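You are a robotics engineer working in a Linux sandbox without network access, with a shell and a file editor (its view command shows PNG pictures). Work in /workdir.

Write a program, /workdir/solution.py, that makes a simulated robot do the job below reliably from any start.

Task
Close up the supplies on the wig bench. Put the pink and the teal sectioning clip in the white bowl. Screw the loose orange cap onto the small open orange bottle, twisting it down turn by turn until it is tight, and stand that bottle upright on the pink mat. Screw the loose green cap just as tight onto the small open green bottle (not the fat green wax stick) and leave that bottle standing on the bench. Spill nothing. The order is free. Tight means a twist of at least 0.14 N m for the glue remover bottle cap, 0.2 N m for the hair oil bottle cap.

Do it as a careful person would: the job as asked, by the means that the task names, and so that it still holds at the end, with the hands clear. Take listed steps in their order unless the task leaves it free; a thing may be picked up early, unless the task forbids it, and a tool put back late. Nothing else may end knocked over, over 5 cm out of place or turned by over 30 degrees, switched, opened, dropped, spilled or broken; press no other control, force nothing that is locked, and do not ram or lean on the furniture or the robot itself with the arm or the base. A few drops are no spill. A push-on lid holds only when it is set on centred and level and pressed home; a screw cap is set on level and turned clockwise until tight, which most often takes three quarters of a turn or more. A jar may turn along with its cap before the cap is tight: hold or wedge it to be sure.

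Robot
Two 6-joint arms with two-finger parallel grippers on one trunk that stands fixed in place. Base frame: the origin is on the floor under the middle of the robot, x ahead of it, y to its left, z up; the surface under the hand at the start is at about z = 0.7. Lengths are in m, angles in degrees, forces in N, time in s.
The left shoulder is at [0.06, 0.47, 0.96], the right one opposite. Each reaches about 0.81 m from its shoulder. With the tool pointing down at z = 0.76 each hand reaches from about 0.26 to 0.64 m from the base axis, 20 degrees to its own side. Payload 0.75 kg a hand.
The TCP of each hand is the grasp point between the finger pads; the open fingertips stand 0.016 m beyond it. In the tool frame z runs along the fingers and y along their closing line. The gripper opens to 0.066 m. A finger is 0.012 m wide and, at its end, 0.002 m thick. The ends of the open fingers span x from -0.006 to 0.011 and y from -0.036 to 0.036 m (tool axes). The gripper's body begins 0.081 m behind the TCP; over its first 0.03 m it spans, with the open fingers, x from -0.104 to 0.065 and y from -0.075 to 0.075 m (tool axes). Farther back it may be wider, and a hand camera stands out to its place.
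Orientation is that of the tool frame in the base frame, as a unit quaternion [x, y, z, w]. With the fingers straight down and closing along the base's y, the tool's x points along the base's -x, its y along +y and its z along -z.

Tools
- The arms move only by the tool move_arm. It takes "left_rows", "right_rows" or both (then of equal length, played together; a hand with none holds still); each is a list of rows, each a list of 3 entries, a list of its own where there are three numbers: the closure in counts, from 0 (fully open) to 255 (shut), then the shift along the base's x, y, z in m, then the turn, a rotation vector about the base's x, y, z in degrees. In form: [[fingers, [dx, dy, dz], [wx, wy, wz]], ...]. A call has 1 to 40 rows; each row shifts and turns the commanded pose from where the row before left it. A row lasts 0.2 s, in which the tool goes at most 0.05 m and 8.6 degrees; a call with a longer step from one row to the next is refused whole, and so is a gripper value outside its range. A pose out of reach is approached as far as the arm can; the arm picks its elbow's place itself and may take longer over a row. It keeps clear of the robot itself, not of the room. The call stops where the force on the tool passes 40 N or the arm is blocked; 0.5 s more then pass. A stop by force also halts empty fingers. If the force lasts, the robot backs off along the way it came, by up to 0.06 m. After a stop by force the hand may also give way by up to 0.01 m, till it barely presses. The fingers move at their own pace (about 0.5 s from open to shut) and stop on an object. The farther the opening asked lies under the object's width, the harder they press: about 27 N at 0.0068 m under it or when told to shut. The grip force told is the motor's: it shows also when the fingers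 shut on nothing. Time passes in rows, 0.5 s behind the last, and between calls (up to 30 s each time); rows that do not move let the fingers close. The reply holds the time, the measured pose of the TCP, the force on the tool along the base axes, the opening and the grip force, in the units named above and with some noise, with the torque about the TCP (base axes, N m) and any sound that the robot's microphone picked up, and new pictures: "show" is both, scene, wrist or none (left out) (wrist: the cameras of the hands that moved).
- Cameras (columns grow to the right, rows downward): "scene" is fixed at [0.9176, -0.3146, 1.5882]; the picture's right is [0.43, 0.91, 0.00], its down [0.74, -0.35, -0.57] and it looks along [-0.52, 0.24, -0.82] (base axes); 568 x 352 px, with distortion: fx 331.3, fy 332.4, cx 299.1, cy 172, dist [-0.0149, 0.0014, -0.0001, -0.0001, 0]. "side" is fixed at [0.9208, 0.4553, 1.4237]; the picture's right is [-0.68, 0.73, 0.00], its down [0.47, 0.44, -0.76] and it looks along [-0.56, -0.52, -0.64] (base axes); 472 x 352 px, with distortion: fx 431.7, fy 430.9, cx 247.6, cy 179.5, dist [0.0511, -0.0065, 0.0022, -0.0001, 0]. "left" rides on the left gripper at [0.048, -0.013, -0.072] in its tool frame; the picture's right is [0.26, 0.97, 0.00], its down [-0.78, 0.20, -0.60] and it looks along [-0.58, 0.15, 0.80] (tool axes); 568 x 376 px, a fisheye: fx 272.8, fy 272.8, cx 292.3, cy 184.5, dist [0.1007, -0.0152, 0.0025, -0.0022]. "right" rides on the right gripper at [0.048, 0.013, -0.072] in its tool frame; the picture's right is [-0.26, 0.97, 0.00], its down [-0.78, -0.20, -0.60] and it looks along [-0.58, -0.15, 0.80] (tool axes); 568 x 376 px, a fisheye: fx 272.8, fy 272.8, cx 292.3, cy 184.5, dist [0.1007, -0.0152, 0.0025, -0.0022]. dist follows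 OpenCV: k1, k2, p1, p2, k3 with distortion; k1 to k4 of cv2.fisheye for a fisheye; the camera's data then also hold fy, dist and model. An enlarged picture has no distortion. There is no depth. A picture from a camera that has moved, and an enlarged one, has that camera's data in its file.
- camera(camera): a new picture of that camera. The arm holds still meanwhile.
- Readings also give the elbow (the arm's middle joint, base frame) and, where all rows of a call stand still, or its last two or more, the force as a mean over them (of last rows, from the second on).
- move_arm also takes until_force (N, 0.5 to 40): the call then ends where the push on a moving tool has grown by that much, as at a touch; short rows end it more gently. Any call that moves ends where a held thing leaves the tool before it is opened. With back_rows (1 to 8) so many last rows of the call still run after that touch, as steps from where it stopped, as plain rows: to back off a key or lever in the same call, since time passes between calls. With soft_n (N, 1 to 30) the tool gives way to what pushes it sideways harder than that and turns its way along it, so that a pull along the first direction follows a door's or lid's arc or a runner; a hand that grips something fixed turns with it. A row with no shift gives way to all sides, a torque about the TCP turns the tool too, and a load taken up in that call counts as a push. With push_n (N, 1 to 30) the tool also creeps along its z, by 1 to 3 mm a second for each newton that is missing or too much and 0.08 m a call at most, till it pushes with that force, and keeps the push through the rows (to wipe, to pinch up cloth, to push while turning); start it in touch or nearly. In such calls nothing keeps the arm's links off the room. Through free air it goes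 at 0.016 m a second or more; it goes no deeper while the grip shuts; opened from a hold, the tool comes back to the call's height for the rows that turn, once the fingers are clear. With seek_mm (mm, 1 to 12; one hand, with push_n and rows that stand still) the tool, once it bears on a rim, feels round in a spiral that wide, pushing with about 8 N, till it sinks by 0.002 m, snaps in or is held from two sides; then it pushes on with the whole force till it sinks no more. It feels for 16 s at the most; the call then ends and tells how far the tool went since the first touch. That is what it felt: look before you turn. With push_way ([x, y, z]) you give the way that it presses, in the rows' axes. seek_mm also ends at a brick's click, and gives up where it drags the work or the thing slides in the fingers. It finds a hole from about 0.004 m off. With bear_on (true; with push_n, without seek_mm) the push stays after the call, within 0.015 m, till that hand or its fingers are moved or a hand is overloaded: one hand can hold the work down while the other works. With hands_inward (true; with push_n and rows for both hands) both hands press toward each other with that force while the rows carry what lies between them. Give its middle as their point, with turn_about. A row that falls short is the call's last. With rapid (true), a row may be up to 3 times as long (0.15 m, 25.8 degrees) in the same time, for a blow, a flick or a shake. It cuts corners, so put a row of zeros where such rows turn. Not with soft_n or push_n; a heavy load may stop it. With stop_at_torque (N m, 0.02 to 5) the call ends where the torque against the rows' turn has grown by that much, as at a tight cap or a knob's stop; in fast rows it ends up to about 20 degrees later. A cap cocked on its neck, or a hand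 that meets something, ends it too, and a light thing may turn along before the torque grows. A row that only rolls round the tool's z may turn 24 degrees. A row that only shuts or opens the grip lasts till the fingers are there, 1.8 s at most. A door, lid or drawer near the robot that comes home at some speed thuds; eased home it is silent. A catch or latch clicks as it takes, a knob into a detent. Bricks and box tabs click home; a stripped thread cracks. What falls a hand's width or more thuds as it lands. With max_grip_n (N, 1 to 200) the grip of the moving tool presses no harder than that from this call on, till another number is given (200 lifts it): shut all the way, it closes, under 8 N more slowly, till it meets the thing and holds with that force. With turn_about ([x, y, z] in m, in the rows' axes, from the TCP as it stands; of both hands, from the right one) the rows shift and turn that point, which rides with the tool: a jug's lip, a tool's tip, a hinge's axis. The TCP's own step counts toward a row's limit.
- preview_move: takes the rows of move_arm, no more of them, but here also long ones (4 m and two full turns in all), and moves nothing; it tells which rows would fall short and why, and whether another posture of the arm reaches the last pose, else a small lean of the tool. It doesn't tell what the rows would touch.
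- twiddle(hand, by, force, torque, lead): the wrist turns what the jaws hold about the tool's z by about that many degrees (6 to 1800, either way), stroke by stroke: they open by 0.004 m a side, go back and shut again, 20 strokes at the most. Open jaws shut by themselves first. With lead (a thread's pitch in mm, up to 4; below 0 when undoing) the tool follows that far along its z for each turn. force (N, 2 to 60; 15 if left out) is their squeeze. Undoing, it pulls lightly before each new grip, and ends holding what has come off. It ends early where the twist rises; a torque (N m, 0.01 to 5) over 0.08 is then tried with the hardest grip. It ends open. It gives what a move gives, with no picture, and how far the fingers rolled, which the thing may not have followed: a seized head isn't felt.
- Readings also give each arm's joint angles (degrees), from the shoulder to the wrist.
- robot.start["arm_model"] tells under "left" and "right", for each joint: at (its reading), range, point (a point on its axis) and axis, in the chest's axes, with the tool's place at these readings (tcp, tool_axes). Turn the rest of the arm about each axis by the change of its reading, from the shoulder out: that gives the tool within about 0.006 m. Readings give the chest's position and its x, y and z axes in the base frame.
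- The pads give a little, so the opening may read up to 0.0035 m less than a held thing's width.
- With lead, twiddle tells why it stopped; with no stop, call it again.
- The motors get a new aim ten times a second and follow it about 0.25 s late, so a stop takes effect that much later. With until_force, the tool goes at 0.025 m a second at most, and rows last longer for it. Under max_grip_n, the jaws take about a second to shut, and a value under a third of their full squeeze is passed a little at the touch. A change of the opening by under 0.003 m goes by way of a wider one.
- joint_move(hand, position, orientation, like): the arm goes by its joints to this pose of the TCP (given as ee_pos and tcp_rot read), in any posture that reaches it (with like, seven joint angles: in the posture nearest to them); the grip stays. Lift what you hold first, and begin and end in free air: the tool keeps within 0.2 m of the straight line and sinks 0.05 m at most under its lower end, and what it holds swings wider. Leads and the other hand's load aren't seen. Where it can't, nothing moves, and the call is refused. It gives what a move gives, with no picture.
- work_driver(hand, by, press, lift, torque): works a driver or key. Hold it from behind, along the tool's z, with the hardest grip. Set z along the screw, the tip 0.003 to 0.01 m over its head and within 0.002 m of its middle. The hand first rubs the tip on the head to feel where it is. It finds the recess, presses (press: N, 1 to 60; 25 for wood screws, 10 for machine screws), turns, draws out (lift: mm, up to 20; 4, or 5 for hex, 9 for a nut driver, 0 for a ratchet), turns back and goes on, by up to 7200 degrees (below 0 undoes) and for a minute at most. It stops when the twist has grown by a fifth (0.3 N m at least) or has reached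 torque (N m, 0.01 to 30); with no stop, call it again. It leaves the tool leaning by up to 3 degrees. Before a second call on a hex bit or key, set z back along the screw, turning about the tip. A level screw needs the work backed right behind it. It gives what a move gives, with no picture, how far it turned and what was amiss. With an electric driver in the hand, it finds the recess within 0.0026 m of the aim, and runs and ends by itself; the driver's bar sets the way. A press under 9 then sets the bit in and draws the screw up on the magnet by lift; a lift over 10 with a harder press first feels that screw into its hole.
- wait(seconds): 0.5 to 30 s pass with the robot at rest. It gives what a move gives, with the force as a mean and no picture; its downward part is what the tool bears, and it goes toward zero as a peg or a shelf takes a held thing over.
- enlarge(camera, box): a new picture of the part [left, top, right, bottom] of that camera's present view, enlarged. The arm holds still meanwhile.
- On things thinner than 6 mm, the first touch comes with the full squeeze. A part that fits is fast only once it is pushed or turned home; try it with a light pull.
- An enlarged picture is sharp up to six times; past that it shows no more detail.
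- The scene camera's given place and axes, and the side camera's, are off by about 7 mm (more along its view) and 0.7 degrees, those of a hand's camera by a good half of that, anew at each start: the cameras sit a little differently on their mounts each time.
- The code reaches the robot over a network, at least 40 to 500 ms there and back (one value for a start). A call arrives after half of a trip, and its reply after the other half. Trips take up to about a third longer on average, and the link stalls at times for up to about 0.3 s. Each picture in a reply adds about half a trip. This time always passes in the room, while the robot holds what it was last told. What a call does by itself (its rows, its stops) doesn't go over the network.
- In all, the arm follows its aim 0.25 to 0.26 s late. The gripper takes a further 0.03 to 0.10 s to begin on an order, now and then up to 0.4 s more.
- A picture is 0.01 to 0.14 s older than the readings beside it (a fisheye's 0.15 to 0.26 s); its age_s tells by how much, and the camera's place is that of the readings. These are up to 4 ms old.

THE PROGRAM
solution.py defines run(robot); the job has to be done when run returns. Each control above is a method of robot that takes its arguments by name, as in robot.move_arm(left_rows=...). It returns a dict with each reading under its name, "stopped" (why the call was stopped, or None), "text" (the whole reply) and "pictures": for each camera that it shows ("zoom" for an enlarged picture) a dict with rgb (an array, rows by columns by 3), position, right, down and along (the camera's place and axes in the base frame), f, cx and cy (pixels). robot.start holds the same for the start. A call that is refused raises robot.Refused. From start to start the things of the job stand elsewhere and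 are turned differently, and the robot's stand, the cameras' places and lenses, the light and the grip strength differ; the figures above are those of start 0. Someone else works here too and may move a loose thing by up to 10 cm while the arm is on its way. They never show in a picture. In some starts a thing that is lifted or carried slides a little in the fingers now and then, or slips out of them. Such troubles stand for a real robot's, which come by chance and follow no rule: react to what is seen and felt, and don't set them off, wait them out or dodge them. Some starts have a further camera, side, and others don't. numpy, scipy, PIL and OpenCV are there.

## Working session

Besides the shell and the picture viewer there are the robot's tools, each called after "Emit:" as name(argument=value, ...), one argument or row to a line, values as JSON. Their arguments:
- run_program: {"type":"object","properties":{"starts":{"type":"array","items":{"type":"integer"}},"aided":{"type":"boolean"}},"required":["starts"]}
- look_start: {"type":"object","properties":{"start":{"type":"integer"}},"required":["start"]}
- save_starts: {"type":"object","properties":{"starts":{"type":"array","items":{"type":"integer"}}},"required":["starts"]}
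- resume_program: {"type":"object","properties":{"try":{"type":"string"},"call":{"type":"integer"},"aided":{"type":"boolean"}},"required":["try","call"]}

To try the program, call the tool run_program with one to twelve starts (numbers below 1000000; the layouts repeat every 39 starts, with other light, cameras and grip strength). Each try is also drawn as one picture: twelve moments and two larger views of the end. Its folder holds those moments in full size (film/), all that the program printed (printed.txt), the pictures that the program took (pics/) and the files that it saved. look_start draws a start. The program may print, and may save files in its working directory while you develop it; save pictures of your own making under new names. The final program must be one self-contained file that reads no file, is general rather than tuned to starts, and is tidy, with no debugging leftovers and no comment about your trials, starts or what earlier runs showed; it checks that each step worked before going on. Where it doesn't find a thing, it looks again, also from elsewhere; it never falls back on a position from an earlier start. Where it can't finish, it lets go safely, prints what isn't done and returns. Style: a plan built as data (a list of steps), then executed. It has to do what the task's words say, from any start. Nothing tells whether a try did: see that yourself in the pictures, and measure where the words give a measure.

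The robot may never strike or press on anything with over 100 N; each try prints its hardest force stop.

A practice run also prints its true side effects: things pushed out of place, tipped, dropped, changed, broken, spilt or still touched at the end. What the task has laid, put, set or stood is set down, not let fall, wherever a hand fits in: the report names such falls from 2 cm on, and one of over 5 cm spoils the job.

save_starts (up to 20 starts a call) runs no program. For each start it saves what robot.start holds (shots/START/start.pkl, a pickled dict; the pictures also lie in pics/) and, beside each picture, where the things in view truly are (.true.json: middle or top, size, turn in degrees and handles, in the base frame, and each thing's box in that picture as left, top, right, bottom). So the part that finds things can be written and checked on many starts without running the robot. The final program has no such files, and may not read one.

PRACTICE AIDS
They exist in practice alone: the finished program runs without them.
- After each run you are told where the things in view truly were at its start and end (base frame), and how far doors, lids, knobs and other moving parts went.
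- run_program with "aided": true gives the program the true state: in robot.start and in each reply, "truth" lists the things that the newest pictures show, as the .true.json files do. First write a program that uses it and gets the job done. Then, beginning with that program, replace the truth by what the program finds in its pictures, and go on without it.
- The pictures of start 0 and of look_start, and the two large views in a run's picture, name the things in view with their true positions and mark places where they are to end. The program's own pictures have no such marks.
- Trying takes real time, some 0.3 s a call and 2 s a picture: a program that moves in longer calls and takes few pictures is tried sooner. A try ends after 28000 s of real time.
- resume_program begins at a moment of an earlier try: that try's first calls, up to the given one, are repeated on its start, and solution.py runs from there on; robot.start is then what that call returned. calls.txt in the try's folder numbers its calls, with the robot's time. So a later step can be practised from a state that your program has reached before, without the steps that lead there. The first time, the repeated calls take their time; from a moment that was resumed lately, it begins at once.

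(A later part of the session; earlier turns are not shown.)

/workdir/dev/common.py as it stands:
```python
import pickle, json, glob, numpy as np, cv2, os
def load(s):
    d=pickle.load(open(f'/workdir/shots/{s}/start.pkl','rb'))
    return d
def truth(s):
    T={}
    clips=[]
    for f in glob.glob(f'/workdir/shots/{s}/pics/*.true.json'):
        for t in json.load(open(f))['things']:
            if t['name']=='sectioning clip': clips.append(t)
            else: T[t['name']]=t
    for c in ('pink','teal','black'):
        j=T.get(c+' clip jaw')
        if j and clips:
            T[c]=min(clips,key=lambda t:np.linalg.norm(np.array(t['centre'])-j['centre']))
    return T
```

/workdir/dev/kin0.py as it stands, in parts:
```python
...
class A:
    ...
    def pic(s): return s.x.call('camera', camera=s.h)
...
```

Emit:
run_program(
  starts=[0,12,25],
  aided=true,
)

```text
start 0: the program ran to its end; ended at 143 s after 73 calls; force stops 0; side effects: none; picture: runs/004_start0/film.png
truly, at the start (base frame, m): sectioning clip middle [0.275, 0.185, 0.705], turned 26.0 degrees; tint bowl middle [0.267, -0.042, 0.729], turned -1.0 degrees; sectioning clip middle [0.384, -0.232, 0.705], turned 88.0 degrees; glue remover bottle middle [0.525, 0.075, 0.746], turned 12.0 degrees; heat mat top [0.63, -0.17, 0.703], turned 82.0 degrees; hair oil bottle middle [0.445, 0.014, 0.746], turned 90.0 degrees; pink clip jaw middle [0.275, 0.185, 0.712], turned to -0.0 degrees (shut 0.0, open 28.0); teal clip jaw middle [0.384, -0.233, 0.712], turned to -0.0 degrees (shut 0.0, open 28.0); black clip jaw middle [0.518, 0.31, 0.712], turned to -0.0 degrees (shut 0.0, open 28.0); sectioning clip middle [0.519, 0.31, 0.705], turned -1.0 degrees; wax stick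 cap middle [0.66, 0.28, 0.806], turned -78.0 degrees; hot comb cord middle [0.47, -0.325, 0.717]; glue remover bottle cap middle [0.59, 0.13, 0.708], turned -90.0 degrees; green hair wax stick middle [0.66, 0.28, 0.758], turned -78.0 degrees; hair oil bottle cap middle [0.58, 0.05, 0.708], turned -90.0 degrees; hot comb dial middle [0.501, -0.375, 0.732], turned to 0.0 degrees (shut 0.0, open 240.0)
truly, at the end (base frame, m): sectioning clip middle [0.275, 0.185, 0.705], turned 26.0 degrees; tint bowl middle [0.267, -0.042, 0.729], turned -1.0 degrees; sectioning clip middle [0.384, -0.232, 0.705], turned 88.0 degrees; glue remover bottle middle [0.525, 0.075, 0.746], turned 12.0 degrees; heat mat top [0.63, -0.17, 0.703], turned 82.0 degrees; hair oil bottle middle [0.445, 0.014, 0.746], turned 90.0 degrees; ring lamp button middle [0.14, -0.86, 0.925], slid to -0.0 (shut 0.0, open 0.002)
truly, parts that move: pink clip jaw turns from 0 (shut) to 28 (open) degrees: -0 at the start, -0 to -0 on the way, -0 at the end; teal clip jaw turns from 0 (shut) to 28 (open) degrees: -0 at the start, -0 to -0 on the way, -0 at the end; black clip jaw turns from 0 (shut) to 28 (open) degrees: -0 at the start, -0 to -0 on the way, -0 at the end; hot comb dial turns from 0 (shut) to 240 (open) degrees: 0 at the start, 0 to 0 on the way, 0 at the end; kitchen scale tare button slides from 0 (shut) to 2 (open) mm: -0 at the start, -0 to -0 on the way, -0 at the end; ring lamp button slides from 0 (shut) to 2 (open) mm: -0 at the start, -0 to -0 on the way, -0 at the end; green wax stick twist base turns from 0 (shut) to 540 (open) degrees: -0 at the start, -0 to -0 on the way, -0 at the end; dryer switch slides from 0 (shut) to 12 (open) mm: 0 at the start, 0 to 0 on the way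, 0 at the end
3  0.23 -0.15 -0.02  0.21] q [45.8 39.6 69.   0.1 73.7 -0.2] F [12.4, 12.5, -4.8] M [0.24, -0.19, -0.01] w 0.0659 0.0 t 118.3
59 go r [ 0.4168 -0.1012  0.8644] e [ -3.2  -1.2 -15.6] lag [-0.17 -1.52 -0.38  0.09  0.34 -0.37] q [40.2 39.6 69.1 15.3 75.1 -9.6] F [1.0, 1.9, -1.2] M [0.07, -0.33, -0.09] w 0.0659 0.2 t 120.2
60 go r [ 0.418  -0.1033  0.8648] e [ -2.   -3.3 -15.2] lag [ 0.18 -1.45 -0.4  -0.32  0.18  0.42] q [ 51.3  39.5  69.1 -15.1  75.1   9.6] F [1.6, 1.5, -2.4] M [0.34, -0.11, 0.09] w 0.0659 0.0 t 122.4
61 go r [ 0.4951 -0.1814  0.8544] e [-4.9 -1.4 -5.6] lag [-0.15 -0.05 -1.03 -0.05  0.14 -0.06] q [33.5 40.7 67.6  0.  72.8  0. ] F [-19.5, -13.3, -1.0] M [0.09, -0.32, -0.02] w 0.0659 0.0 t 124.5
62 go r [ 0.4191 -0.1026  0.8158] e [-0.9 -2.6 -4.2] lag [ 0.12 -0.24 -0.43  0.04  0.16 -0.04] q [45.6 41.8 73.5  0.  65.2 -0.1] F [1.0, 1.4, 5.1] M [-0.24, 0.15, 0.03] w 0.0659 0.0 t 126.7
63 go r [ 0.4153 -0.1055  0.8707] e [ -4.7  -5.5 -29.3] lag [ 0.03 -2.53 -1.33  0.05  0.73 -0.07] q [45.7 38.5 68.6  0.  76.2 -0.1] F [-3.0, -1.5, -7.2] M [0.13, -0.25, -0.03] w 0.0659 0.0 t 128.1
64 grip60 r [ 0.4155 -0.1053  0.8725] e [ -4.5  -5.3 -27.5] lag [ 0.05 -2.55 -0.94  0.    0.25 -0.04] q [45.7 38.4 68.3  0.  76.5 -0.1] F [-3.5, -2.1, -8.7] M [0.21, -0.28, 0.0] w 0.05 0.0 t 129.7
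65 grip120 r [ 0.4157 -0.105   0.8734] e [ -4.3  -5.  -26.6] lag [ 0.07 -2.46 -0.92 -0.06  0.29 -0.01] q [45.7 38.4 68.2  0.  76.6 -0.1] F [-1.5, -1.6, -8.2] M [0.11, -0.15, 0.0] w 0.035 0.0 t 131.3
66 grip180 r [ 0.4159 -0.1047  0.8738] e [ -4.1  -4.7 -26.2] lag [ 0.04 -2.43 -0.89 -0.01  0.34 -0.05] q [45.7 38.3 68.1  0.  76.5 -0.1] F [8.4, 8.5, -3.6] M [-0.18, 0.14, -0.03] w 0.019 0.1 t 133.0
67 grip255 r [ 0.4162 -0.1044  0.8743] e [ -3.8  -4.4 -25.7] lag [ 0.01 -2.32 -0.97  0.08  0.52 -0.1 ] q [45.7 38.3 68.2  0.  76.4 -0.1] F [10.4, 9.1, -4.2] M [-0.23, 0.21, 0.0] w 0.0 21.3 t 134.7
69 grip0 r [ 0.4161 -0.1051  0.8749] e [ -3.9  -5.1 -25.1] lag [ 0.07 -2.24 -1.    0.03  0.37 -0.03] q [45.7 38.2 68.1  0.  76.6 -0.1] F [-3.8, -4.2, -6.9] M [0.28, -0.17, -0.02] w 0.0659 0.1 t 136.4
70 jm r [ 0.4503 -0.0019  0.923 ] e [  0.3  -1.9 -27. ] lag [ 0.13 -2.43  0.1  -0.04 -0.56 -0.14] q [ 50.2  28.7 101.5   0.3 -17.2  -0.1] F [11.3, 13.6, -5.6] M [-0.27, 0.22, -0.02] w 0.0659 0.0 t 139.2
73 jm r [ 0.252  -0.7202  1.0868] e [  2.   -0.2 -13.2] lag [-0.23 -1.47 -0.99 -0.06  0.26  0.17] q [-52.6  -6.7  92.6   0.1  96.3  -0.2] F [0.1, 1.6, -8.9] M [-0.19, -0.24, 0.03] w 0.0659 0.0 t 143.3

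start 12: the program ran to its end; ended at 142 s after 73 calls; force stops 0; side effects: none; picture: runs/004_start12/film.png
truly, at the start (base frame, m): sectioning clip middle [0.296, 0.287, 0.705], turned -129.0 degrees; tint bowl middle [0.257, -0.01, 0.729], turned -1.0 degrees; sectioning clip middle [0.32, -0.101, 0.705], turned -4.0 degrees; glue remover bottle middle [0.444, 0.161, 0.746], turned 169.0 degrees; heat mat top [0.63, -0.12, 0.703], turned 82.0 degrees; hair oil bottle middle [0.447, -0.011, 0.746], turned 126.0 degrees; teal clip jaw middle [0.319, -0.101, 0.712], turned to -0.0 degrees (shut 0.0, open 28.0); pink clip jaw middle [0.297, 0.288, 0.712], turned to -0.0 degrees (shut 0.0, open 28.0); wax stick cap middle [0.66, 0.33, 0.806], turned -78.0 degrees; black clip jaw middle [0.519, 0.359, 0.712], turned to -0.0 degrees (shut 0.0, open 28.0); sectioning clip middle [0.519, 0.359, 0.705], turned -1.0 degrees; glue remover bottle cap middle [0.59, 0.18, 0.708], turned -90.0 degrees; green hair wax stick middle [0.66, 0.33, 0.758], turned -78.0 degrees; hot comb cord middle [0.443, -0.248, 0.72]; hair oil bottle cap middle [0.58, 0.1, 0.708], turned -90.0 degrees; green wax stick twist base middle [0.66, 0.33, 0.706], turned to -0.0 degrees (shut 0.0, open 540.0)
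truly, at the end (base frame, m): sectioning clip middle [0.296, 0.287, 0.705], turned -129.0 degrees; tint bowl middle [0.257, -0.01, 0.729], turned -1.0 degrees; sectioning clip middle [0.32, -0.101, 0.705], turned -4.0 degrees; glue remover bottle middle [0.444, 0.161, 0.746], turned 169.0 degrees; heat mat top [0.63, -0.12, 0.703], turned 82.0 degrees; hair oil bottle middle [0.447, -0.011, 0.746], turned 126.0 degrees; ring lamp button middle [0.14, -0.81, 0.925], slid to -0.0 (shut 0.0, open 0.002)
truly, parts that move: teal clip jaw turns from 0 (shut) to 28 (open) degrees: -0 at the start, -0 to -0 on the way, -0 at the end; pink clip jaw turns from 0 (shut) to 28 (open) degrees: -0 at the start, -0 to -0 on the way, -0 at the end; black clip jaw turns from 0 (shut) to 28 (open) degrees: -0 at the start, -0 to -0 on the way, -0 at the end; green wax stick twist base turns from 0 (shut) to 540 (open) degrees: -0 at the start, -0 to -0 on the way, -0 at the end; ring lamp button slides from 0 (shut) to 2 (open) mm: -0 at the start, -0 to -0 on the way, -0 at the end; hot comb dial turns from 0 (shut) to 240 (open) degrees: 0 at the start, 0 to 0 on the way, 0 at the end; dryer switch slides from 0 (shut) to 12 (open) mm: 0 at the start, 0 to 0 on the way, 0 at the end
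  -0.04 -0.07  0.43 -0.11] q [45.8 39.7 69.2  0.1 73.4  0.1] F [16.4, 17.3, -3.0] M [0.27, -0.33, 0.02] w 0.0661 0.0 t 117.3
59 go r [ 0.4169 -0.1022  0.8633] e [ -3.1  -2.2 -16.7] lag [-0.08 -1.48 -0.68  0.08  0.56 -0.21] q [40.2 39.6 69.3 15.3 74.8 -9.8] F [1.3, 3.7, -2.7] M [0.18, -0.4, -0.14] w 0.0661 0.0 t 119.1
60 go r [ 0.4177 -0.1039  0.8638] e [ -2.3  -3.9 -16.2] lag [ 0.14 -1.58 -0.4  -0.19  0.03 -0.02] q [ 51.3  39.6  69.1 -15.2  75.3   9.8] F [-3.2, -7.0, -4.0] M [0.41, -0.13, 0.12] w 0.0661 0.0 t 121.4
61 go r [ 0.4952 -0.1809  0.852 ] e [-4.8 -0.9 -8. ] lag [-0.23 -0.32 -1.01  0.06  0.36 -0.39] q [33.6 41.  67.6 -0.1 72.5  0.3] F [-20.2, -12.6, -0.8] M [0.09, -0.25, 0.0] w 0.0661 0.1 t 123.4
62 go r [ 0.4205 -0.1021  0.8166] e [ 0.5 -2.1 -3.4] lag [ 0.27 -0.37 -0.02 -0.19 -0.03  0.11] q [45.5 41.9 73.1  0.2 65.4 -0.1] F [4.9, 3.6, 6.0] M [-0.39, 0.28, 0.01] w 0.0661 0.1 t 125.6
63 go r [ 0.4163 -0.106   0.8718] e [ -3.7  -6.  -28.2] lag [ 0.25 -2.54 -1.09 -0.21  0.49  0.06] q [45.5 38.4 68.5  0.2 76.3 -0.1] F [-2.5, -3.4, -9.9] M [0.22, -0.31, -0.02] w 0.0661 0.0 t 127.0
64 grip60 r [ 0.4164 -0.1062  0.8737] e [ -3.6  -6.2 -26.3] lag [ 0.26 -2.32 -1.1  -0.16  0.38  0.2 ] q [45.5 38.3 68.3  0.2 76.5 -0.2] F [2.6, 2.2, -5.9] M [0.1, -0.08, -0.05] w 0.05 0.1 t 128.6
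65 grip120 r [ 0.4165 -0.1056  0.8758] e [ -3.5  -5.6 -24.2] lag [ 0.16 -2.25 -0.81 -0.01  0.08  0.07] q [45.6 38.2 68.   0.  76.8 -0.1] F [-4.0, -4.7, -7.3] M [0.39, -0.27, 0.01] w 0.035 0.0 t 130.2
66 grip180 r [ 0.4173 -0.1054  0.8763] e [ -2.7  -5.4 -23.7] lag [ 0.15 -2.32 -0.58  0.14 -0.02 -0.13] q [45.6 38.2 68.  -0.1 76.8  0. ] F [3.0, 1.5, -6.6] M [0.22, -0.07, 0.0] w 0.0189 0.0 t 131.8
67 grip255 r [ 0.4169 -0.1048  0.8768] e [ -3.1  -4.8 -23.2] lag [ 0.16 -2.26 -0.6  -0.08  0.02 -0.07] q [45.7 38.1 67.9  0.  76.8  0. ] F [-0.4, -1.9, -6.3] M [0.24, -0.38, 0.02] w 0.0 26.1 t 133.4
69 grip0 r [ 0.4167 -0.1043  0.8779] e [ -3.3  -4.3 -22.1] lag [ 0.12 -2.12 -0.62 -0.14  0.06 -0.09] q [45.7 38.1 67.8  0.1 76.8  0. ] F [-2.6, -2.7, -5.4] M [0.17, -0.24, -0.01] w 0.0655 0.2 t 135.2
70 jm r [ 0.4503 -0.0018  0.9225] e [  0.3  -1.8 -27.5] lag [ 0.05 -2.5   0.11 -0.82 -0.53  0.79] q [ 50.2  28.8 101.4   0.5 -17.2  -0.6] F [12.3, 13.5, -5.8] M [-0.35, 0.32, -0.02] w 0.0655 0.2 t 137.9
73 jm r [ 0.2527 -0.7207  1.087 ] e [  2.7  -0.7 -13. ] lag [-0.24 -1.4  -1.02 -0.11  0.58  0.05] q [-52.5  -6.8  92.6   0.1  96.1  -0.1] F [-0.5, 1.6, -10.5] M [-0.3, -0.31, 0.02] w 0.0655 0.0 t 141.8

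start 25: the program ran to its end; ended at 127 s after 73 calls; force stops 0; side effects: none; picture: runs/004_start25/film.png
truly, at the start (base frame, m): sectioning clip middle [0.271, 0.262, 0.705], turned -113.0 degrees; tint bowl middle [0.322, 0.008, 0.729], turned -179.0 degrees; sectioning clip middle [0.404, -0.126, 0.705], turned 111.0 degrees; glue remover bottle middle [0.482, 0.271, 0.746], turned -178.0 degrees; heat mat top [0.63, -0.12, 0.703], turned 82.0 degrees; hair oil bottle middle [0.488, 0.073, 0.746], turned 34.0 degrees; wax stick cap middle [0.66, 0.33, 0.806], turned -78.0 degrees; black clip jaw middle [0.518, 0.36, 0.712], turned to -0.0 degrees (shut 0.0, open 28.0); sectioning clip middle [0.519, 0.36, 0.705], turned -1.0 degrees; glue remover bottle cap middle [0.59, 0.18, 0.708], turned -90.0 degrees; pink clip jaw middle [0.271, 0.263, 0.712], turned to -0.0 degrees (shut 0.0, open 28.0); green hair wax stick middle [0.66, 0.33, 0.758], turned -78.0 degrees; hair oil bottle cap middle [0.58, 0.1, 0.708], turned -90.0 degrees; teal clip jaw middle [0.404, -0.127, 0.712], turned to -0.0 degrees (shut 0.0, open 28.0); green wax stick twist base middle [0.66, 0.33, 0.706], turned to -0.0 degrees (shut 0.0, open 540.0); tail comb middle [0.635, 0.512, 0.702], turned -90.0 degrees
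truly, at the end (base frame, m): sectioning clip middle [0.271, 0.262, 0.705], turned -113.0 degrees; tint bowl middle [0.322, 0.008, 0.729], turned -179.0 degrees; sectioning clip middle [0.404, -0.126, 0.705], turned 111.0 degrees; glue remover bottle middle [0.482, 0.271, 0.746], turned -178.0 degrees; heat mat top [0.63, -0.12, 0.703], turned 82.0 degrees; hair oil bottle middle [0.488, 0.073, 0.746], turned 34.0 degrees; ring lamp button middle [0.14, -0.81, 0.925], slid to -0.0 (shut 0.0, open 0.002)
truly, parts that move: black clip jaw turns from 0 (shut) to 28 (open) degrees: -0 at the start, -0 to -0 on the way, -0 at the end; pink clip jaw turns from 0 (shut) to 28 (open) degrees: -0 at the start, -0 to -0 on the way, -0 at the end; teal clip jaw turns from 0 (shut) to 28 (open) degrees: -0 at the start, -0 to -0 on the way, -0 at the end; green wax stick twist base turns from 0 (shut) to 540 (open) degrees: -0 at the start, -0 to -0 on the way, -0 at the end; hot comb dial turns from 0 (shut) to 240 (open) degrees: 0 at the start, 0 to 0 on the way, 0 at the end; dryer switch slides from 0 (shut) to 12 (open) mm: 0 at the start, 0 to 0 on the way, 0 at the end; ring lamp button slides from 0 (shut) to 2 (open) mm: -0 at the start, -0 to -0 on the way, -0 at the end
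 0.05 -2.71  0.11  0.11  0.19  0.03] q [45.7 39.8 69.1 -0.1 73.6 -0.1] F [14.7, 14.5, -4.2] M [0.22, -0.25, 0.02] w 0.0659 0.0 t 106.0
59 go r [ 0.4165 -0.1024  0.863 ] e [ -3.5  -2.4 -17. ] lag [-0.14 -1.72 -0.29  0.25  0.02 -0.15] q [40.2 39.8 69.  15.1 75.3 -9.7] F [3.9, 4.0, -1.1] M [-0.29, 0.19, 0.08] w 0.0659 0.1 t 107.6
60 go r [ 0.4176 -0.1033  0.8636] e [ -2.4  -3.3 -16.4] lag [ 0.2  -1.52 -0.48 -0.48  0.28  0.31] q [ 51.3  39.5  69.2 -15.   75.    9.6] F [-4.0, -6.2, -4.1] M [0.34, -0.1, 0.05] w 0.0659 0.1 t 109.7
61 go r [ 0.4965 -0.1825  0.8526] e [-3.5 -2.5 -7.4] lag [ 0.05 -0.38 -0.79 -0.08  0.12  0.15] q [33.4 41.  67.5  0.  72.6 -0.1] F [-18.2, -11.4, -1.1] M [0.08, -0.25, 0.0] w 0.0659 0.1 t 111.5
62 go r [ 0.4193 -0.101   0.8172] e [-0.7 -1.  -2.8] lag [ 0.05 -0.33  0.04 -0.08 -0.17 -0.06] q [45.7 41.9 73.   0.1 65.6  0. ] F [2.1, 0.7, 4.7] M [-0.28, 0.17, 0.05] w 0.0659 0.2 t 113.5
63 go r [ 0.4158 -0.1043  0.8718] e [ -4.2  -4.3 -28.2] lag [ 0.04 -2.76 -0.69 -0.11  0.26 -0.03] q [45.7 38.7 67.8  0.1 76.7  0. ] F [-1.6, -1.8, -7.4] M [0.15, -0.19, 0.03] w 0.0659 0.0 t 114.6
64 grip60 r [ 0.4162 -0.104   0.8731] e [ -3.8  -4.  -26.9] lag [ 0.05 -2.78 -0.39 -0.11 -0.02 -0.02] q [45.7 38.7 67.7  0.1 76.9  0. ] F [1.2, 0.3, -7.5] M [0.15, -0.21, 0.02] w 0.05 0.1 t 116.0
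65 grip120 r [ 0.4163 -0.1039  0.8736] e [ -3.7  -3.9 -26.4] lag [ 0.03 -2.7  -0.44 -0.06  0.05 -0.05] q [45.7 38.6 67.6  0.1 76.9  0. ] F [0.5, 0.1, -7.5] M [0.09, -0.16, -0.01] w 0.035 0.1 t 117.4
66 grip180 r [ 0.4166 -0.1035  0.8744] e [ -3.4  -3.5 -25.6] lag [ 0.06 -2.72 -0.24 -0.17 -0.08  0.01] q [45.7 38.6 67.5  0.1 76.9  0. ] F [3.0, 1.9, -6.2] M [-0.09, 0.04, 0.04] w 0.019 0.1 t 118.8
67 grip255 r [ 0.4163 -0.1037  0.8751] e [ -3.7  -3.7 -24.9] lag [-0.   -2.56 -0.4  -0.02 -0.03 -0.09] q [45.8 38.6 67.5  0.  77.   0. ] F [1.5, 0.4, -6.2] M [0.3, -0.17, 0.01] w 0.0 25.9 t 120.1
69 grip0 r [ 0.4163 -0.1034  0.8756] e [ -3.7  -3.4 -24.4] lag [-0.07 -2.61 -0.21  0.09 -0.21 -0.08] q [45.8 38.5 67.4 -0.1 77.   0. ] F [2.1, 2.2, -5.4] M [0.22, -0.06, 0.04] w 0.0659 0.1 t 121.4
70 jm r [ 0.4503 -0.0017  0.9217] e [  0.3  -1.7 -28.3] lag [ 0.21 -2.58  0.18  0.93 -0.66 -0.81] q [ 50.1  28.9 101.3  -0.9 -17.    0.7] F [13.2, 13.8, -6.8] M [-0.31, 0.18, 0.04] w 0.0659 0.0 t 124.0
73 jm r [ 0.2524 -0.7212  1.0867] e [  2.4  -1.2 -13.3] lag [-0.2  -1.74 -0.73 -0.02  0.16 -0.26] q [-52.6  -6.5  92.4   0.   96.4   0.2] F [0.4, 0.8, -9.2] M [-0.19, -0.22, -0.03] w 0.0659 0.1 t 127.2
```

```bash
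cd /workdir; head -31 runs/004_start12/printed.txt | sed 's/ M \[.*\] w / w /' | cut -c1-230; ls runs/004_start12/pics | grep -v json | tr '\n' ' '; python3 - <<'E'
import pickle,cv2,numpy as np
L=pickle.load(open('runs/004_start12/log.pkl','rb'))
ims=[]
for i,(n,k,d) in enumerate(L):
    if n=='enlarge' and k['camera']=='left': ims.append(d['pictures']['zoom']['rgb']); print(i)
a=np.hstack(ims)
b=np.hstack([L[29][2]['pictures']['left']['rgb'],np.pad(L[40][2]['pictures']['scene']['rgb'],((0,24),(0,0),(0,0)))])
cv2.imwrite('view/a.png',np.vstack([a,b])[:,:,::-1])
E
```

```text
1 jm l [0.2532 0.7224 1.0915] e [ 3.2  2.4 -8.5] lag [-0.19 -1.58  0.04 -0.01  0.   -0.05] q [-52.5  -6.7  91.6   0.   96.6   0. ] F [9.1, 10.8, 6.4] w 0.0661 0.1 t 2.5
2 jm r [ 0.2534 -0.7217  1.0919] e [ 3.4 -1.7 -8.1] lag [-0.39 -1.54  0.07  0.14 -0.12 -0.23] q [-52.4  -6.7  91.6  -0.1  96.7   0.2] F [10.7, -11.5, 8.5] w 0.0661 0.1 t 5.6
8 jm l [0.4196 0.3015 0.9778] e [-0.4  1.5 -2.2] lag [ 0.19 -0.36  0.05 -0.04 -0.39 -0.01] q [25.   9.3 94.   0.1 77.4 -0.1] F [-3.1, 1.7, 1.5] w 0.0661 0.0 t 9.7
10 go l [0.42   0.1017 0.9721] e [ 0.   1.7 -7.9] lag [ 0.18 -0.21 -1.15 -0.12  0.79 -0.22] q [45.6 34.1 56.5  0.1 90.1  0.2] F [-16.2, 17.0, -6.2] w 0.0661 0.1 t 12.6
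11 go l [0.3013 0.1002 0.9624] e [  1.3   0.2 -17.6] lag [ 0.12 -2.46  0.26  0.07 -0.32 -0.05] q [56.9 19.6 82.1  0.  80.9 -0.1] F [11.8, -16.2, 2.8] w 0.0661 0.1 t 14.6
12 go l [0.3191 0.1494 0.8773] e [-0.9 -0.6 -2.7] lag [-0.18 -0.61  0.37  0.07 -0.43 -0.04] q [ 51.1  18.9 100.6   0.   61.2   0. ] F [2.1, -4.5, 5.8] w 0.0661 0.0 t 16.6
13 go l [0.4178 0.1023 0.8733] e [-2.2  2.3 -6.7] lag [ 0.02 -0.47 -0.49 -0.04 -0.01  0.15] q [45.8 37.5 69.7  0.1 73.8 -0.2] F [-8.9, 9.7, 1.3] w 0.0661 0.0 t 18.7
14 go l [0.4183 0.1024 0.8731] e [-1.7  2.4 -6.9] lag [ 0.   -0.58 -0.34  0.13 -0.1  -0.29] q [ 45.8  37.6  69.7  -0.1  73.8 -59.7] F [-3.5, 3.9, 2.7] w 0.0661 0.1 t 21.7
15 go l [0.419  0.1019 0.8725] e [-1.   1.9 -7.5] lag [-0.   -0.79 -0.09  0.19 -0.13 -0.43] q [  45.8   37.7   69.5   -0.2   73.7 -119.6] F [-1.8, 3.0, 1.5] w 0.0661 0.0 t 24.7
16 go l [0.4186 0.1023 0.872 ] e [-1.4  2.3 -8. ] lag [-0.   -0.74 -0.27  0.18 -0.06  0.32] q [45.8 37.8 69.5 -0.2 73.9 -0.3] F [1.7, -0.5, 2.7] w 0.0661 0.2 t 29.6
17 go l [0.4185 0.1023 0.8717] e [-1.5  2.3 -8.3] lag [ 0.02 -0.75 -0.31  0.1  -0.02  0.18] q [45.8 37.8 69.5 -0.2 73.8 59.8] F [-6.3, 7.5, 1.3] w 0.0661 0.0 t 32.6
18 go l [0.4185 0.1023 0.8715] e [-1.5  2.3 -8.5] lag [ 0.   -0.81 -0.24  0.15 -0.08  0.02] q [ 45.8  37.8  69.4  -0.2  73.8 120. ] F [-5.4, 6.6, 0.7] w 0.0661 0.0 t 35.6
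19 go l [0.4183 0.1018 0.8708] e [-1.7  1.8 -9.2] lag [-0.02 -0.82 -0.37  0.06  0.16 -0.54] q [45.8 37.9 69.5 -0.1 73.7  0.5] F [0.5, 0.0, 2.0] w 0.0661 0.1 t 40.5
20 go l [0.3983 0.122  0.8941] e [-1.7  2.  -5.9] lag [ 0.03 -0.24 -0.83 -0.03  0.36 -0.07] q [45.8 42.  59.   0.  94.8  0. ] F [-16.2, 16.3, -2.1] w 0.0661 0.1 t 42.3
21 go l [0.4166 0.1031 0.8566] e [ -3.4   3.1 -23.4] lag [-0.02 -2.61 -0.01 -0.03 -0.11  0.  ] q [45.8 39.6 69.2  0.  73.9  0. ] F [16.4, -16.9, -2.4] w 0.0661 0.1 t 44.2
22 go l [0.4657 0.0534 0.861 ] e [-4.3  3.4 -9. ] lag [-0.13 -0.31 -0.98  0.19 -0.06 -0.15] q [45.8 42.6 63.9 -0.2 59.9  0.1] F [-13.7, 13.0, 1.9] w 0.0661 0.1 t 46.0
23 go l [0.4174 0.1024 0.8564] e [ -2.6   2.4 -23.6] lag [-0.   -2.65  0.05 -0.05  0.14  0.02] q [45.8 39.7 69.1  0.  73.7  0. ] F [12.1, -12.4, -5.1] w 0.0661 0.0 t 47.8
24 go l [0.4182 0.1031 0.8632] e [ -1.8   3.1 -16.8] lag [ 0.1  -1.71 -0.28 -0.11  0.17  0.27] q [ 51.4  39.8  69.1 -15.4  75.1   9.7] F [1.7, -0.2, -2.8] w 0.0661 0.1 t 49.7
25 go l [0.4163 0.1028 0.8638] e [ -3.7   2.8 -16.2] lag [-0.13 -1.49 -0.55  0.26  0.16 -0.23] q [40.2 39.5 69.4 15.1 75.1 -9.7] F [-9.4, 6.7, -4.8] w 0.0661 0.1 t 51.9
26 go l [0.4949 0.182  0.8525] e [-5.1  2.  -7.5] lag [-0.06 -0.41 -0.76 -0.18 -0.21  0.22] q [33.5 41.1 67.4  0.2 73.  -0.2] F [-16.1, 11.4, 0.7] w 0.0661 0.1 t 53.9
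27 go l [0.4199 0.1026 0.8163] e [-0.1  2.6 -3.7] lag [ 0.2  -0.37 -0.07 -0.01 -0.17 -0.04] q [45.6 42.  73.1  0.  65.6  0. ] F [4.2, -3.7, 3.9] w 0.0661 0.2 t 56.1
28 go l [0.4396 0.163  0.8388] e [ -4.4   2.  -21.2] lag [-0.18 -2.65  0.35  0.13 -0.49 -0.07] q [39.  29.6 91.7 -0.1 49.6  0. ] F [13.0, -10.9, -3.3] w 0.0661 0.1 t 57.6
29 go l [0.4427 0.1613 0.8324] e [-1.3  0.3 -2.6] lag [-0.12 -0.36  0.15  0.18 -0.39 -0.07] q [38.9 29.7 93.2 -0.1 45.8 -0.1] F [2.6, -2.9, 6.5] w 0.0661 0.1 t 58.9
31 go l [0.4375 0.1658 0.85  ] e [ -6.5   4.8 -25. ] lag [-0.04 -2.45 -0.81  0.01  0.26  0.03] q [38.9 28.  91.9  0.  51.2 -0.1] F [-1.6, 0.0, -7.7] w 0.0661 0.0 t 60.5
32 go l [0.419  0.1034 0.8923] e [-1.   3.4 -7.7] lag [ 0.14 -0.43 -0.76  0.11  0.27 -0.03] q [45.7 36.3 68.  -0.1 76.6  0. ] F [-13.4, 13.8, -1.5] w 0.0661 0.0 t 61.8
33 grip60 l [0.4191 0.1026 0.8929] e [-0.9  2.6 -7.1] lag [ 0.1  -0.62 -0.31  0.07 -0.1  -0.01] q [45.7 36.5 67.6 -0.1 77.   0. ] F [-6.3, 6.6, 1.7] w 0.05 0.0 t 63.3
34 grip120 l [0.4192 0.1024 0.8928] e [-0.8  2.4 -7.2] lag [ 0.1  -0.67 -0.24  0.07 -0.12 -0.01] q [45.7 36.6 67.5 -0.1 77.   0. ] F [-6.5, 6.9, 0.8] w 0.035 0.1 t 65.0
35 grip180 l [0.4192 0.1024 0.8927] e [-0.8  2.4 -7.3] lag [ 0.1  -0.67 -0.25  0.07 -0.1  -0.01] q [45.7 36.6 67.5 -0.1 76.9  0. ] F [-0.6, 2.7, 1.4] w 0.0189 0.1 t 66.6
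36 grip255 l [0.4193 0.1023 0.8926] e [-0.7  2.3 -7.4] lag [ 0.1  -0.71 -0.2   0.07 -0.11 -0.01] q [45.7 36.6 67.5 -0.1 76.9  0. ] F [-8.9, 10.0, -0.6] w 0.0 25.8 t 68.2
38 grip0 l [0.4193 0.1021 0.8926] e [-0.7  2.1 -7.4] lag [ 0.08 -0.74 -0.15  0.07 -0.14 -0.03] q [45.7 36.6 67.5 -0.1 76.9  0. ] F [-1.0, 2.1, 1.6] w 0.0661 0.1 t 70.0
39 jm l [0.4506 0.0023 0.9222] e [  0.6   2.3 -27.8] lag [ 0.12 -2.51  0.06 -0.59 -0.46  0.6 ] q [ 50.2  28.8 101.5   0.7 -17.4  -0.8] F [10.3, -12.9, -6.0] w 0.0661 0.1 t 72.8
000_left.png 000_right.png 000_scene.png 000_side.png 004_scene.png 005_zoom.png 006_zoom.png 007_zoom.png 008_zoom.png 010_left.png 011_left.png 013_left.png 014_left.png 015_left.png 017_left.png 018_left.png 020_left.png 021_left.png 023_left.png 024_left.png 026_left.png 027_left.png 028_left.png 030_left.png 031_left.png 032_left.png 034_left.png 035_left.png 038_left.png 039_zoom.png 042_left.png 044_left.png 045_left.png 046_left.png 047_zoom.png 051_scene.png 052_side.png 056_right.png 057_right.png 058_right.png 059_right.png 061_right.png 062_right.png 064_right.png 065_right.png 067_right.png 068_right.png 070_right.png 071_right.png 073_right.png 074_right.png 075_right.png 076_right.png 078_right.png 079_right.png 080_right.png 083_right.png 084_right.png 085_right.png 086_right.png 088_zoom.png 091_scene.png 092_side.png 30
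37
```

View /workdir/view/a.png

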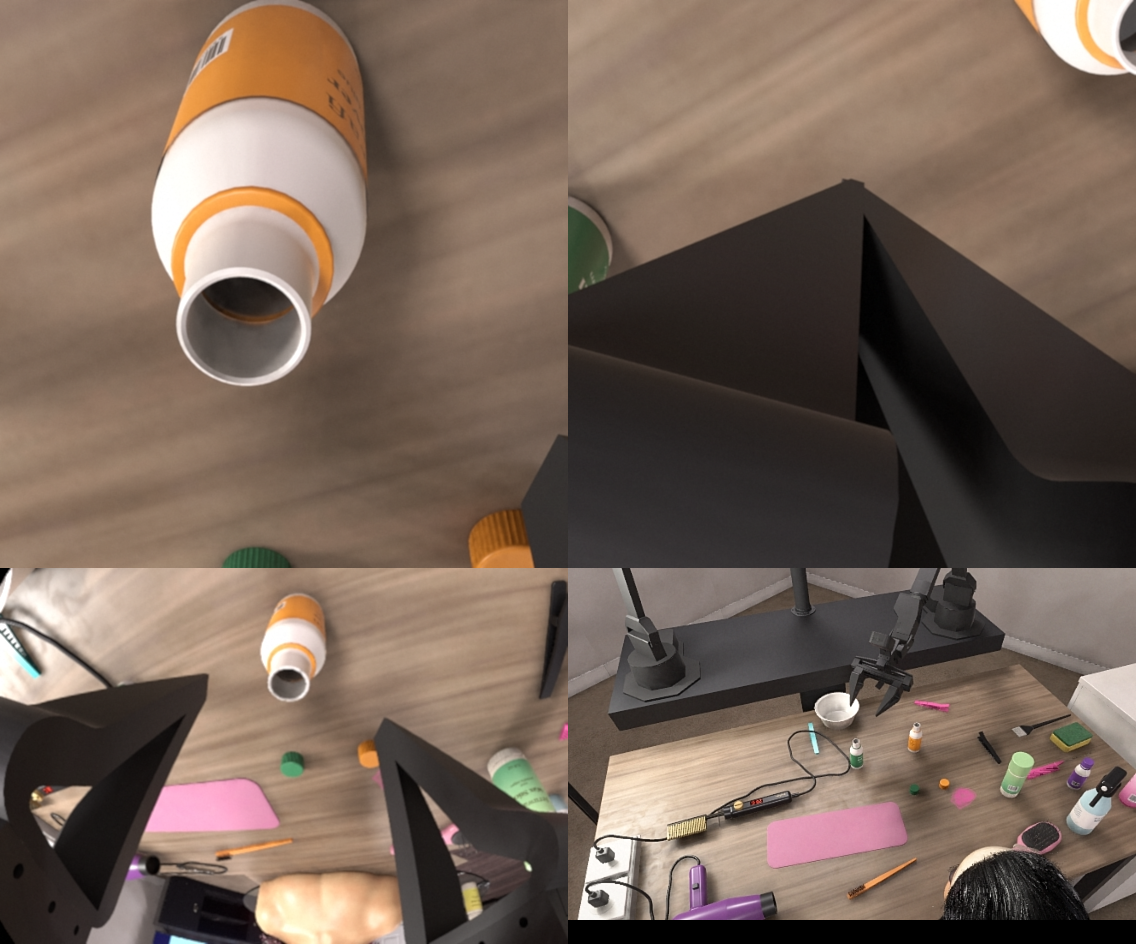

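```bash
cd /workdir; cat > dev/cam0.py <<'E'
import numpy as np, cv2, pickle
from scipy.spatial.transform import Rotation as Rot
from scipy.optimize import least_squares
class View:
    def __init__(s, pic):
        s.rgb = pic['rgb']; s.p = np.array(pic['position'], float)
        s.R = Rot.from_matrix(np.array([pic['right'], pic['down'], pic['along']], float).T).as_matrix()
        s.f = np.array([pic['f'], pic.get('fy', pic['f'])]); s.c = np.array([pic['cx'], pic['cy']])
        s.model = pic.get('model'); s.k = pic.get('dist')
    def project(s, P, p=None, R=None):
        Q = (np.asarray(P) - (s.p if p is None else p)) @ (s.R if R is None else R)
        if s.model == 'fisheye':
            r = np.hypot(Q[..., 0], Q[..., 1]) + 1e-12; t = np.minimum(np.arctan2(r, Q[..., 2]), 1.5); t2 = t * t; k = s.k
            u = Q[..., :2] * (t * (1 + t2 * (k[0] + t2 * (k[1] + t2 * (k[2] + t2 * k[3])))) / r)[..., None]
        else:
            u = Q[..., :2] / np.maximum(Q[..., 2:], 1e-3)
            if s.model == 'radial':
                k = s.k; x, y = u[..., 0], u[..., 1]; r2 = np.minimum(x * x + y * y, 2)
                g = 1 + r2 * (k[0] + r2 * (k[1] + r2 * k[4]))
                u = np.stack([x * g + 2 * k[2] * x * y + k[3] * (r2 + 2 * x * x), y * g + k[2] * (r2 + 2 * y * y) + 2 * k[3] * x * y], -1)
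        return u * s.f + s.c
    def rays(s, uv):
        u = (np.asarray(uv, float).reshape(-1, 2) - s.c) / s.f
        if s.model == 'fisheye':
            r = np.linalg.norm(u, axis=1) + 1e-12; t = r.copy(); k = s.k
            for _ in range(12): t2 = t * t; t = r / (1 + t2 * (k[0] + t2 * (k[1] + t2 * (k[2] + t2 * k[3]))))
            d = np.c_[u * (np.sin(t) / r)[:, None], np.cos(t)]
        else:
            if s.model == 'radial': u = cv2.undistortPoints(u[:, None], np.eye(3), np.array(s.k))[:, 0]
            d = np.c_[u, np.ones(len(u))]; d /= np.linalg.norm(d, axis=1)[:, None]
        return d @ s.R.T
    def on(s, uv, z):
        d = s.rays(uv); return s.p + d * ((z - s.p[2]) / d[:, 2])[:, None]
    def sample(s, P, img=None):
        uv = s.project(P).astype(np.float32)
        return cv2.remap(s.rgb if img is None else img, uv[..., 0], uv[..., 1], cv2.INTER_LINEAR)
def grid(x0, x1, y0, y1, d, z=0.7):
    X, Y = np.meshgrid(np.arange(x0, x1, d), np.arange(y0, y1, d), indexing='ij'); return np.stack([X, Y, X * 0 + z], -1)
E
python3 - <<'E'
import sys; sys.path.insert(0,'dev')
from cam0 import *
L=pickle.load(open('runs/004_start12/log.pkl','rb'))
G=grid(0.2,0.8,-0.3,0.45,0.0015)
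M=np.zeros(G.shape,np.uint8)
for i in (3,4,5,6,7):
    v=View(list(L[i][2]['pictures'].values())[0]); o=v.sample(G); m=cv2.erode((o.sum(2)>0).astype(np.uint8),np.ones((3,3)))>0; M[m]=o[m]
def bp(o):
    g=np.log(o.mean(2).astype(np.float32)+5); b=cv2.GaussianBlur(g,(0,0),1)-cv2.GaussianBlur(g,(0,0),5)
    return np.repeat(np.clip(128+b*2500,0,255).astype(np.uint8)[...,None],3,2)
O=[M]+[View(L[i][2]['pictures']['left']).sample(G) for i in (10,29)]
cv2.imwrite('view/a.png',np.vstack([np.hstack(O),np.hstack([bp(o) for o in O])])[:,:,::-1])
E
```

```text
(no output)
```

View /workdir/view/a.png

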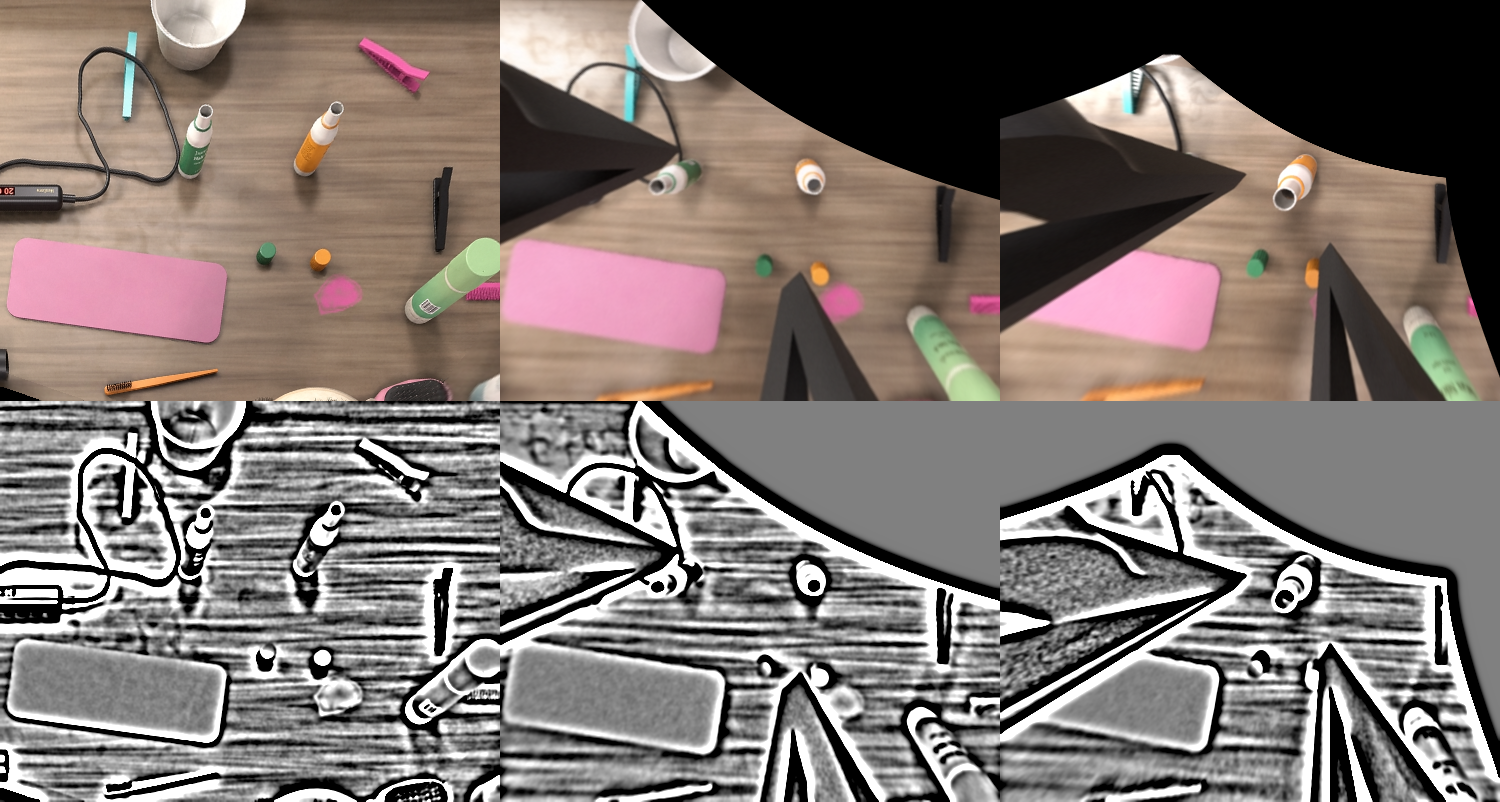

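```bash
cd /workdir; cat > dev/boxpose.py <<'E'
import sys; sys.path.insert(0,'/workdir/dev')
from cam0 import *
from common import *
import itertools
np.set_printoptions(precision=2,suppress=True,linewidth=170)
SG=np.array(list(itertools.product((-.5,.5),repeat=3)))
def corners(t): return np.array(t['centre'])+Rot.from_rotvec([0,0,t['yaw']],degrees=True).apply(SG*t['size'])
def boxpose(v,things):
    th=[t for t in things if 'box' in t and 'size' in t and len(t['size'])==3 and t['tilt']==0]
    if len(th)<4: return None
    C=np.array([corners(t) for t in th]); B=np.array([t['box'] for t in th],float)
    def res(x):
        uv=v.project(C,v.p+x[:3]*1e-3,Rot.from_rotvec(x[3:],degrees=True).as_matrix()@v.R)
        return (np.c_[uv.min(1),uv.max(1)]-B).ravel()
    r=least_squares(res,np.zeros(6),loss='soft_l1')
    return r.x,r.fun.reshape(-1,4),th
if __name__=='__main__':
    for s in (0,12):
        d=load(s)
        for c in ('scene','left'):
            v=View(d['pictures'][c]); x,f,th=boxpose(v,json.load(open(f'shots/{s}/pics/000_{c}.true.json'))['things'])
            print(s,c,x)
            for a,t in zip(f,th): print('   ',t['name'],a)
    L=pickle.load(open('runs/004_start12/log.pkl','rb')); print(L[10][2]['truth'][:2])
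E
python3 dev/boxpose.py; ls runs/004_start12/pics | head -12
```

```text
0 scene [14.89 37.62 30.69 -2.83 -0.13  0.37]
    sectioning clip [ 0.2  -0.27  1.21  2.14]
    tint bowl [-4.26 -2.4   6.58 12.5 ]
    sectioning clip [ 2.68 -4.29  8.38  1.48]
    glue remover bottle [-3.87 -2.79  2.48  3.51]
    hair oil bottle [-2.25 -1.69  1.54  2.82]
    sectioning clip [-0.9  -1.78  0.45  0.39]
    wax stick cap [-6.74 -2.17 -0.15  3.16]
    glue remover bottle cap [-3.39 -0.77  0.5   1.  ]
    green hair wax stick [-5.64 -9.98  4.6   2.09]
    hair oil bottle cap [-2.51 -1.14  0.02  0.79]
0 left [ 0.8  -7.32  3.99 -0.06  1.73  1.94]
    sectioning clip [-0.34 -2.    3.38  1.21]
    tint bowl [ 19.34  16.65   1.87 -12.34]
    sectioning clip [  0.61  19.96  -9.69 -14.38]
    hair oil bottle [-4.81  0.39 -0.03  8.87]
    sectioning clip [-7.11 -0.57  0.11 13.15]
    wax stick cap [ 0.18 -2.81  1.13 -1.25]
    glue remover bottle cap [-1.4  -1.98 -0.32  2.2 ]
    green hair wax stick [-0.53 -2.64  0.57 17.71]
12 scene [28.3   0.54 17.9  -0.33  1.05  0.27]
    sectioning clip [-2.36 -1.63  0.88  2.86]
    tint bowl [ 0.26 -1.14  7.97 10.92]
    glue remover bottle [-0.35 -0.56  2.69  2.  ]
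    hair oil bottle [-0.52 -1.63  3.68  2.96]
    wax stick cap [-7.44 -2.13 -0.31  2.8 ]
    sectioning clip [-1.79 -1.17  0.13  1.56]
    glue remover bottle cap [-2.06 -1.42  0.91  0.36]
    green hair wax stick [ -6.84 -11.5    2.43   2.  ]
    hair oil bottle cap [-0.73 -1.44  1.75  0.53]
12 left [22.14 -5.48 18.08  0.64  5.09  0.43]
    sectioning clip [-7.82 -0.19  2.3   1.43]
    tint bowl [ 27.23  23.76  -2.69 -12.53]
    sectioning clip [  4.11 -17.19   0.03  -0.71]
    glue remover bottle [-7.6  -1.97  2.66  7.34]
    hair oil bottle [-4.96 -0.27  2.04  3.93]
    wax stick cap [ 1.   -2.26  1.76 -1.26]
    sectioning clip [-7.03 -1.38 -3.79 12.41]
    glue remover bottle cap [-2.06 -0.31 -0.34  2.28]
    green hair wax stick [ 0.02 -0.26  1.86 19.35]
[{'name': 'sectioning clip', 'centre': [0.296, 0.287, 0.705], 'size': [0.11, 0.015, 0.01], 'yaw': -129.0, 'tilt': 0, 'foot_top_z': [0.7, 0.71]}, {'name': 'tint bowl', 'centre': [0.257, -0.01, 0.729], 'size': [0.132, 0.129, 0.057], 'yaw': -1.0, 'tilt': 0, 'foot_top_z': [0.7, 0.757]}]
000_left.json
000_left.png
000_right.json
000_right.png
000_scene.json
000_scene.png
000_side.json
000_side.png
004_scene.json
004_scene.png
005_zoom.json
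005_zoom.png
```

```bash
cd /workdir; python3 - <<'E'
import cv2,numpy as np
a=cv2.imread('runs/003_start0/pics/059_zoom.png'); b=cv2.imread('runs/003_start0/pics/060_zoom.png'); c=cv2.imread('runs/003_start0/pics/067_zoom.png');d=cv2.imread('runs/003_start0/pics/066_zoom.png')
def h(i,H): return cv2.resize(i,(int(i.shape[1]*H/i.shape[0]),H),interpolation=cv2.INTER_CUBIC)
r1=np.hstack([h(a,520),h(b,520)]); r2=np.hstack([h(c,400),h(d,400)]); W=max(r1.shape[1],r2.shape[1])
cv2.imwrite('view/a.png',np.vstack([np.pad(r,((0,0),(0,W-r.shape[1]),(0,0))) for r in (r1,r2)])); print(a.shape,b.shape)
E
```

```text
(351, 568, 3) (351, 472, 3)
```

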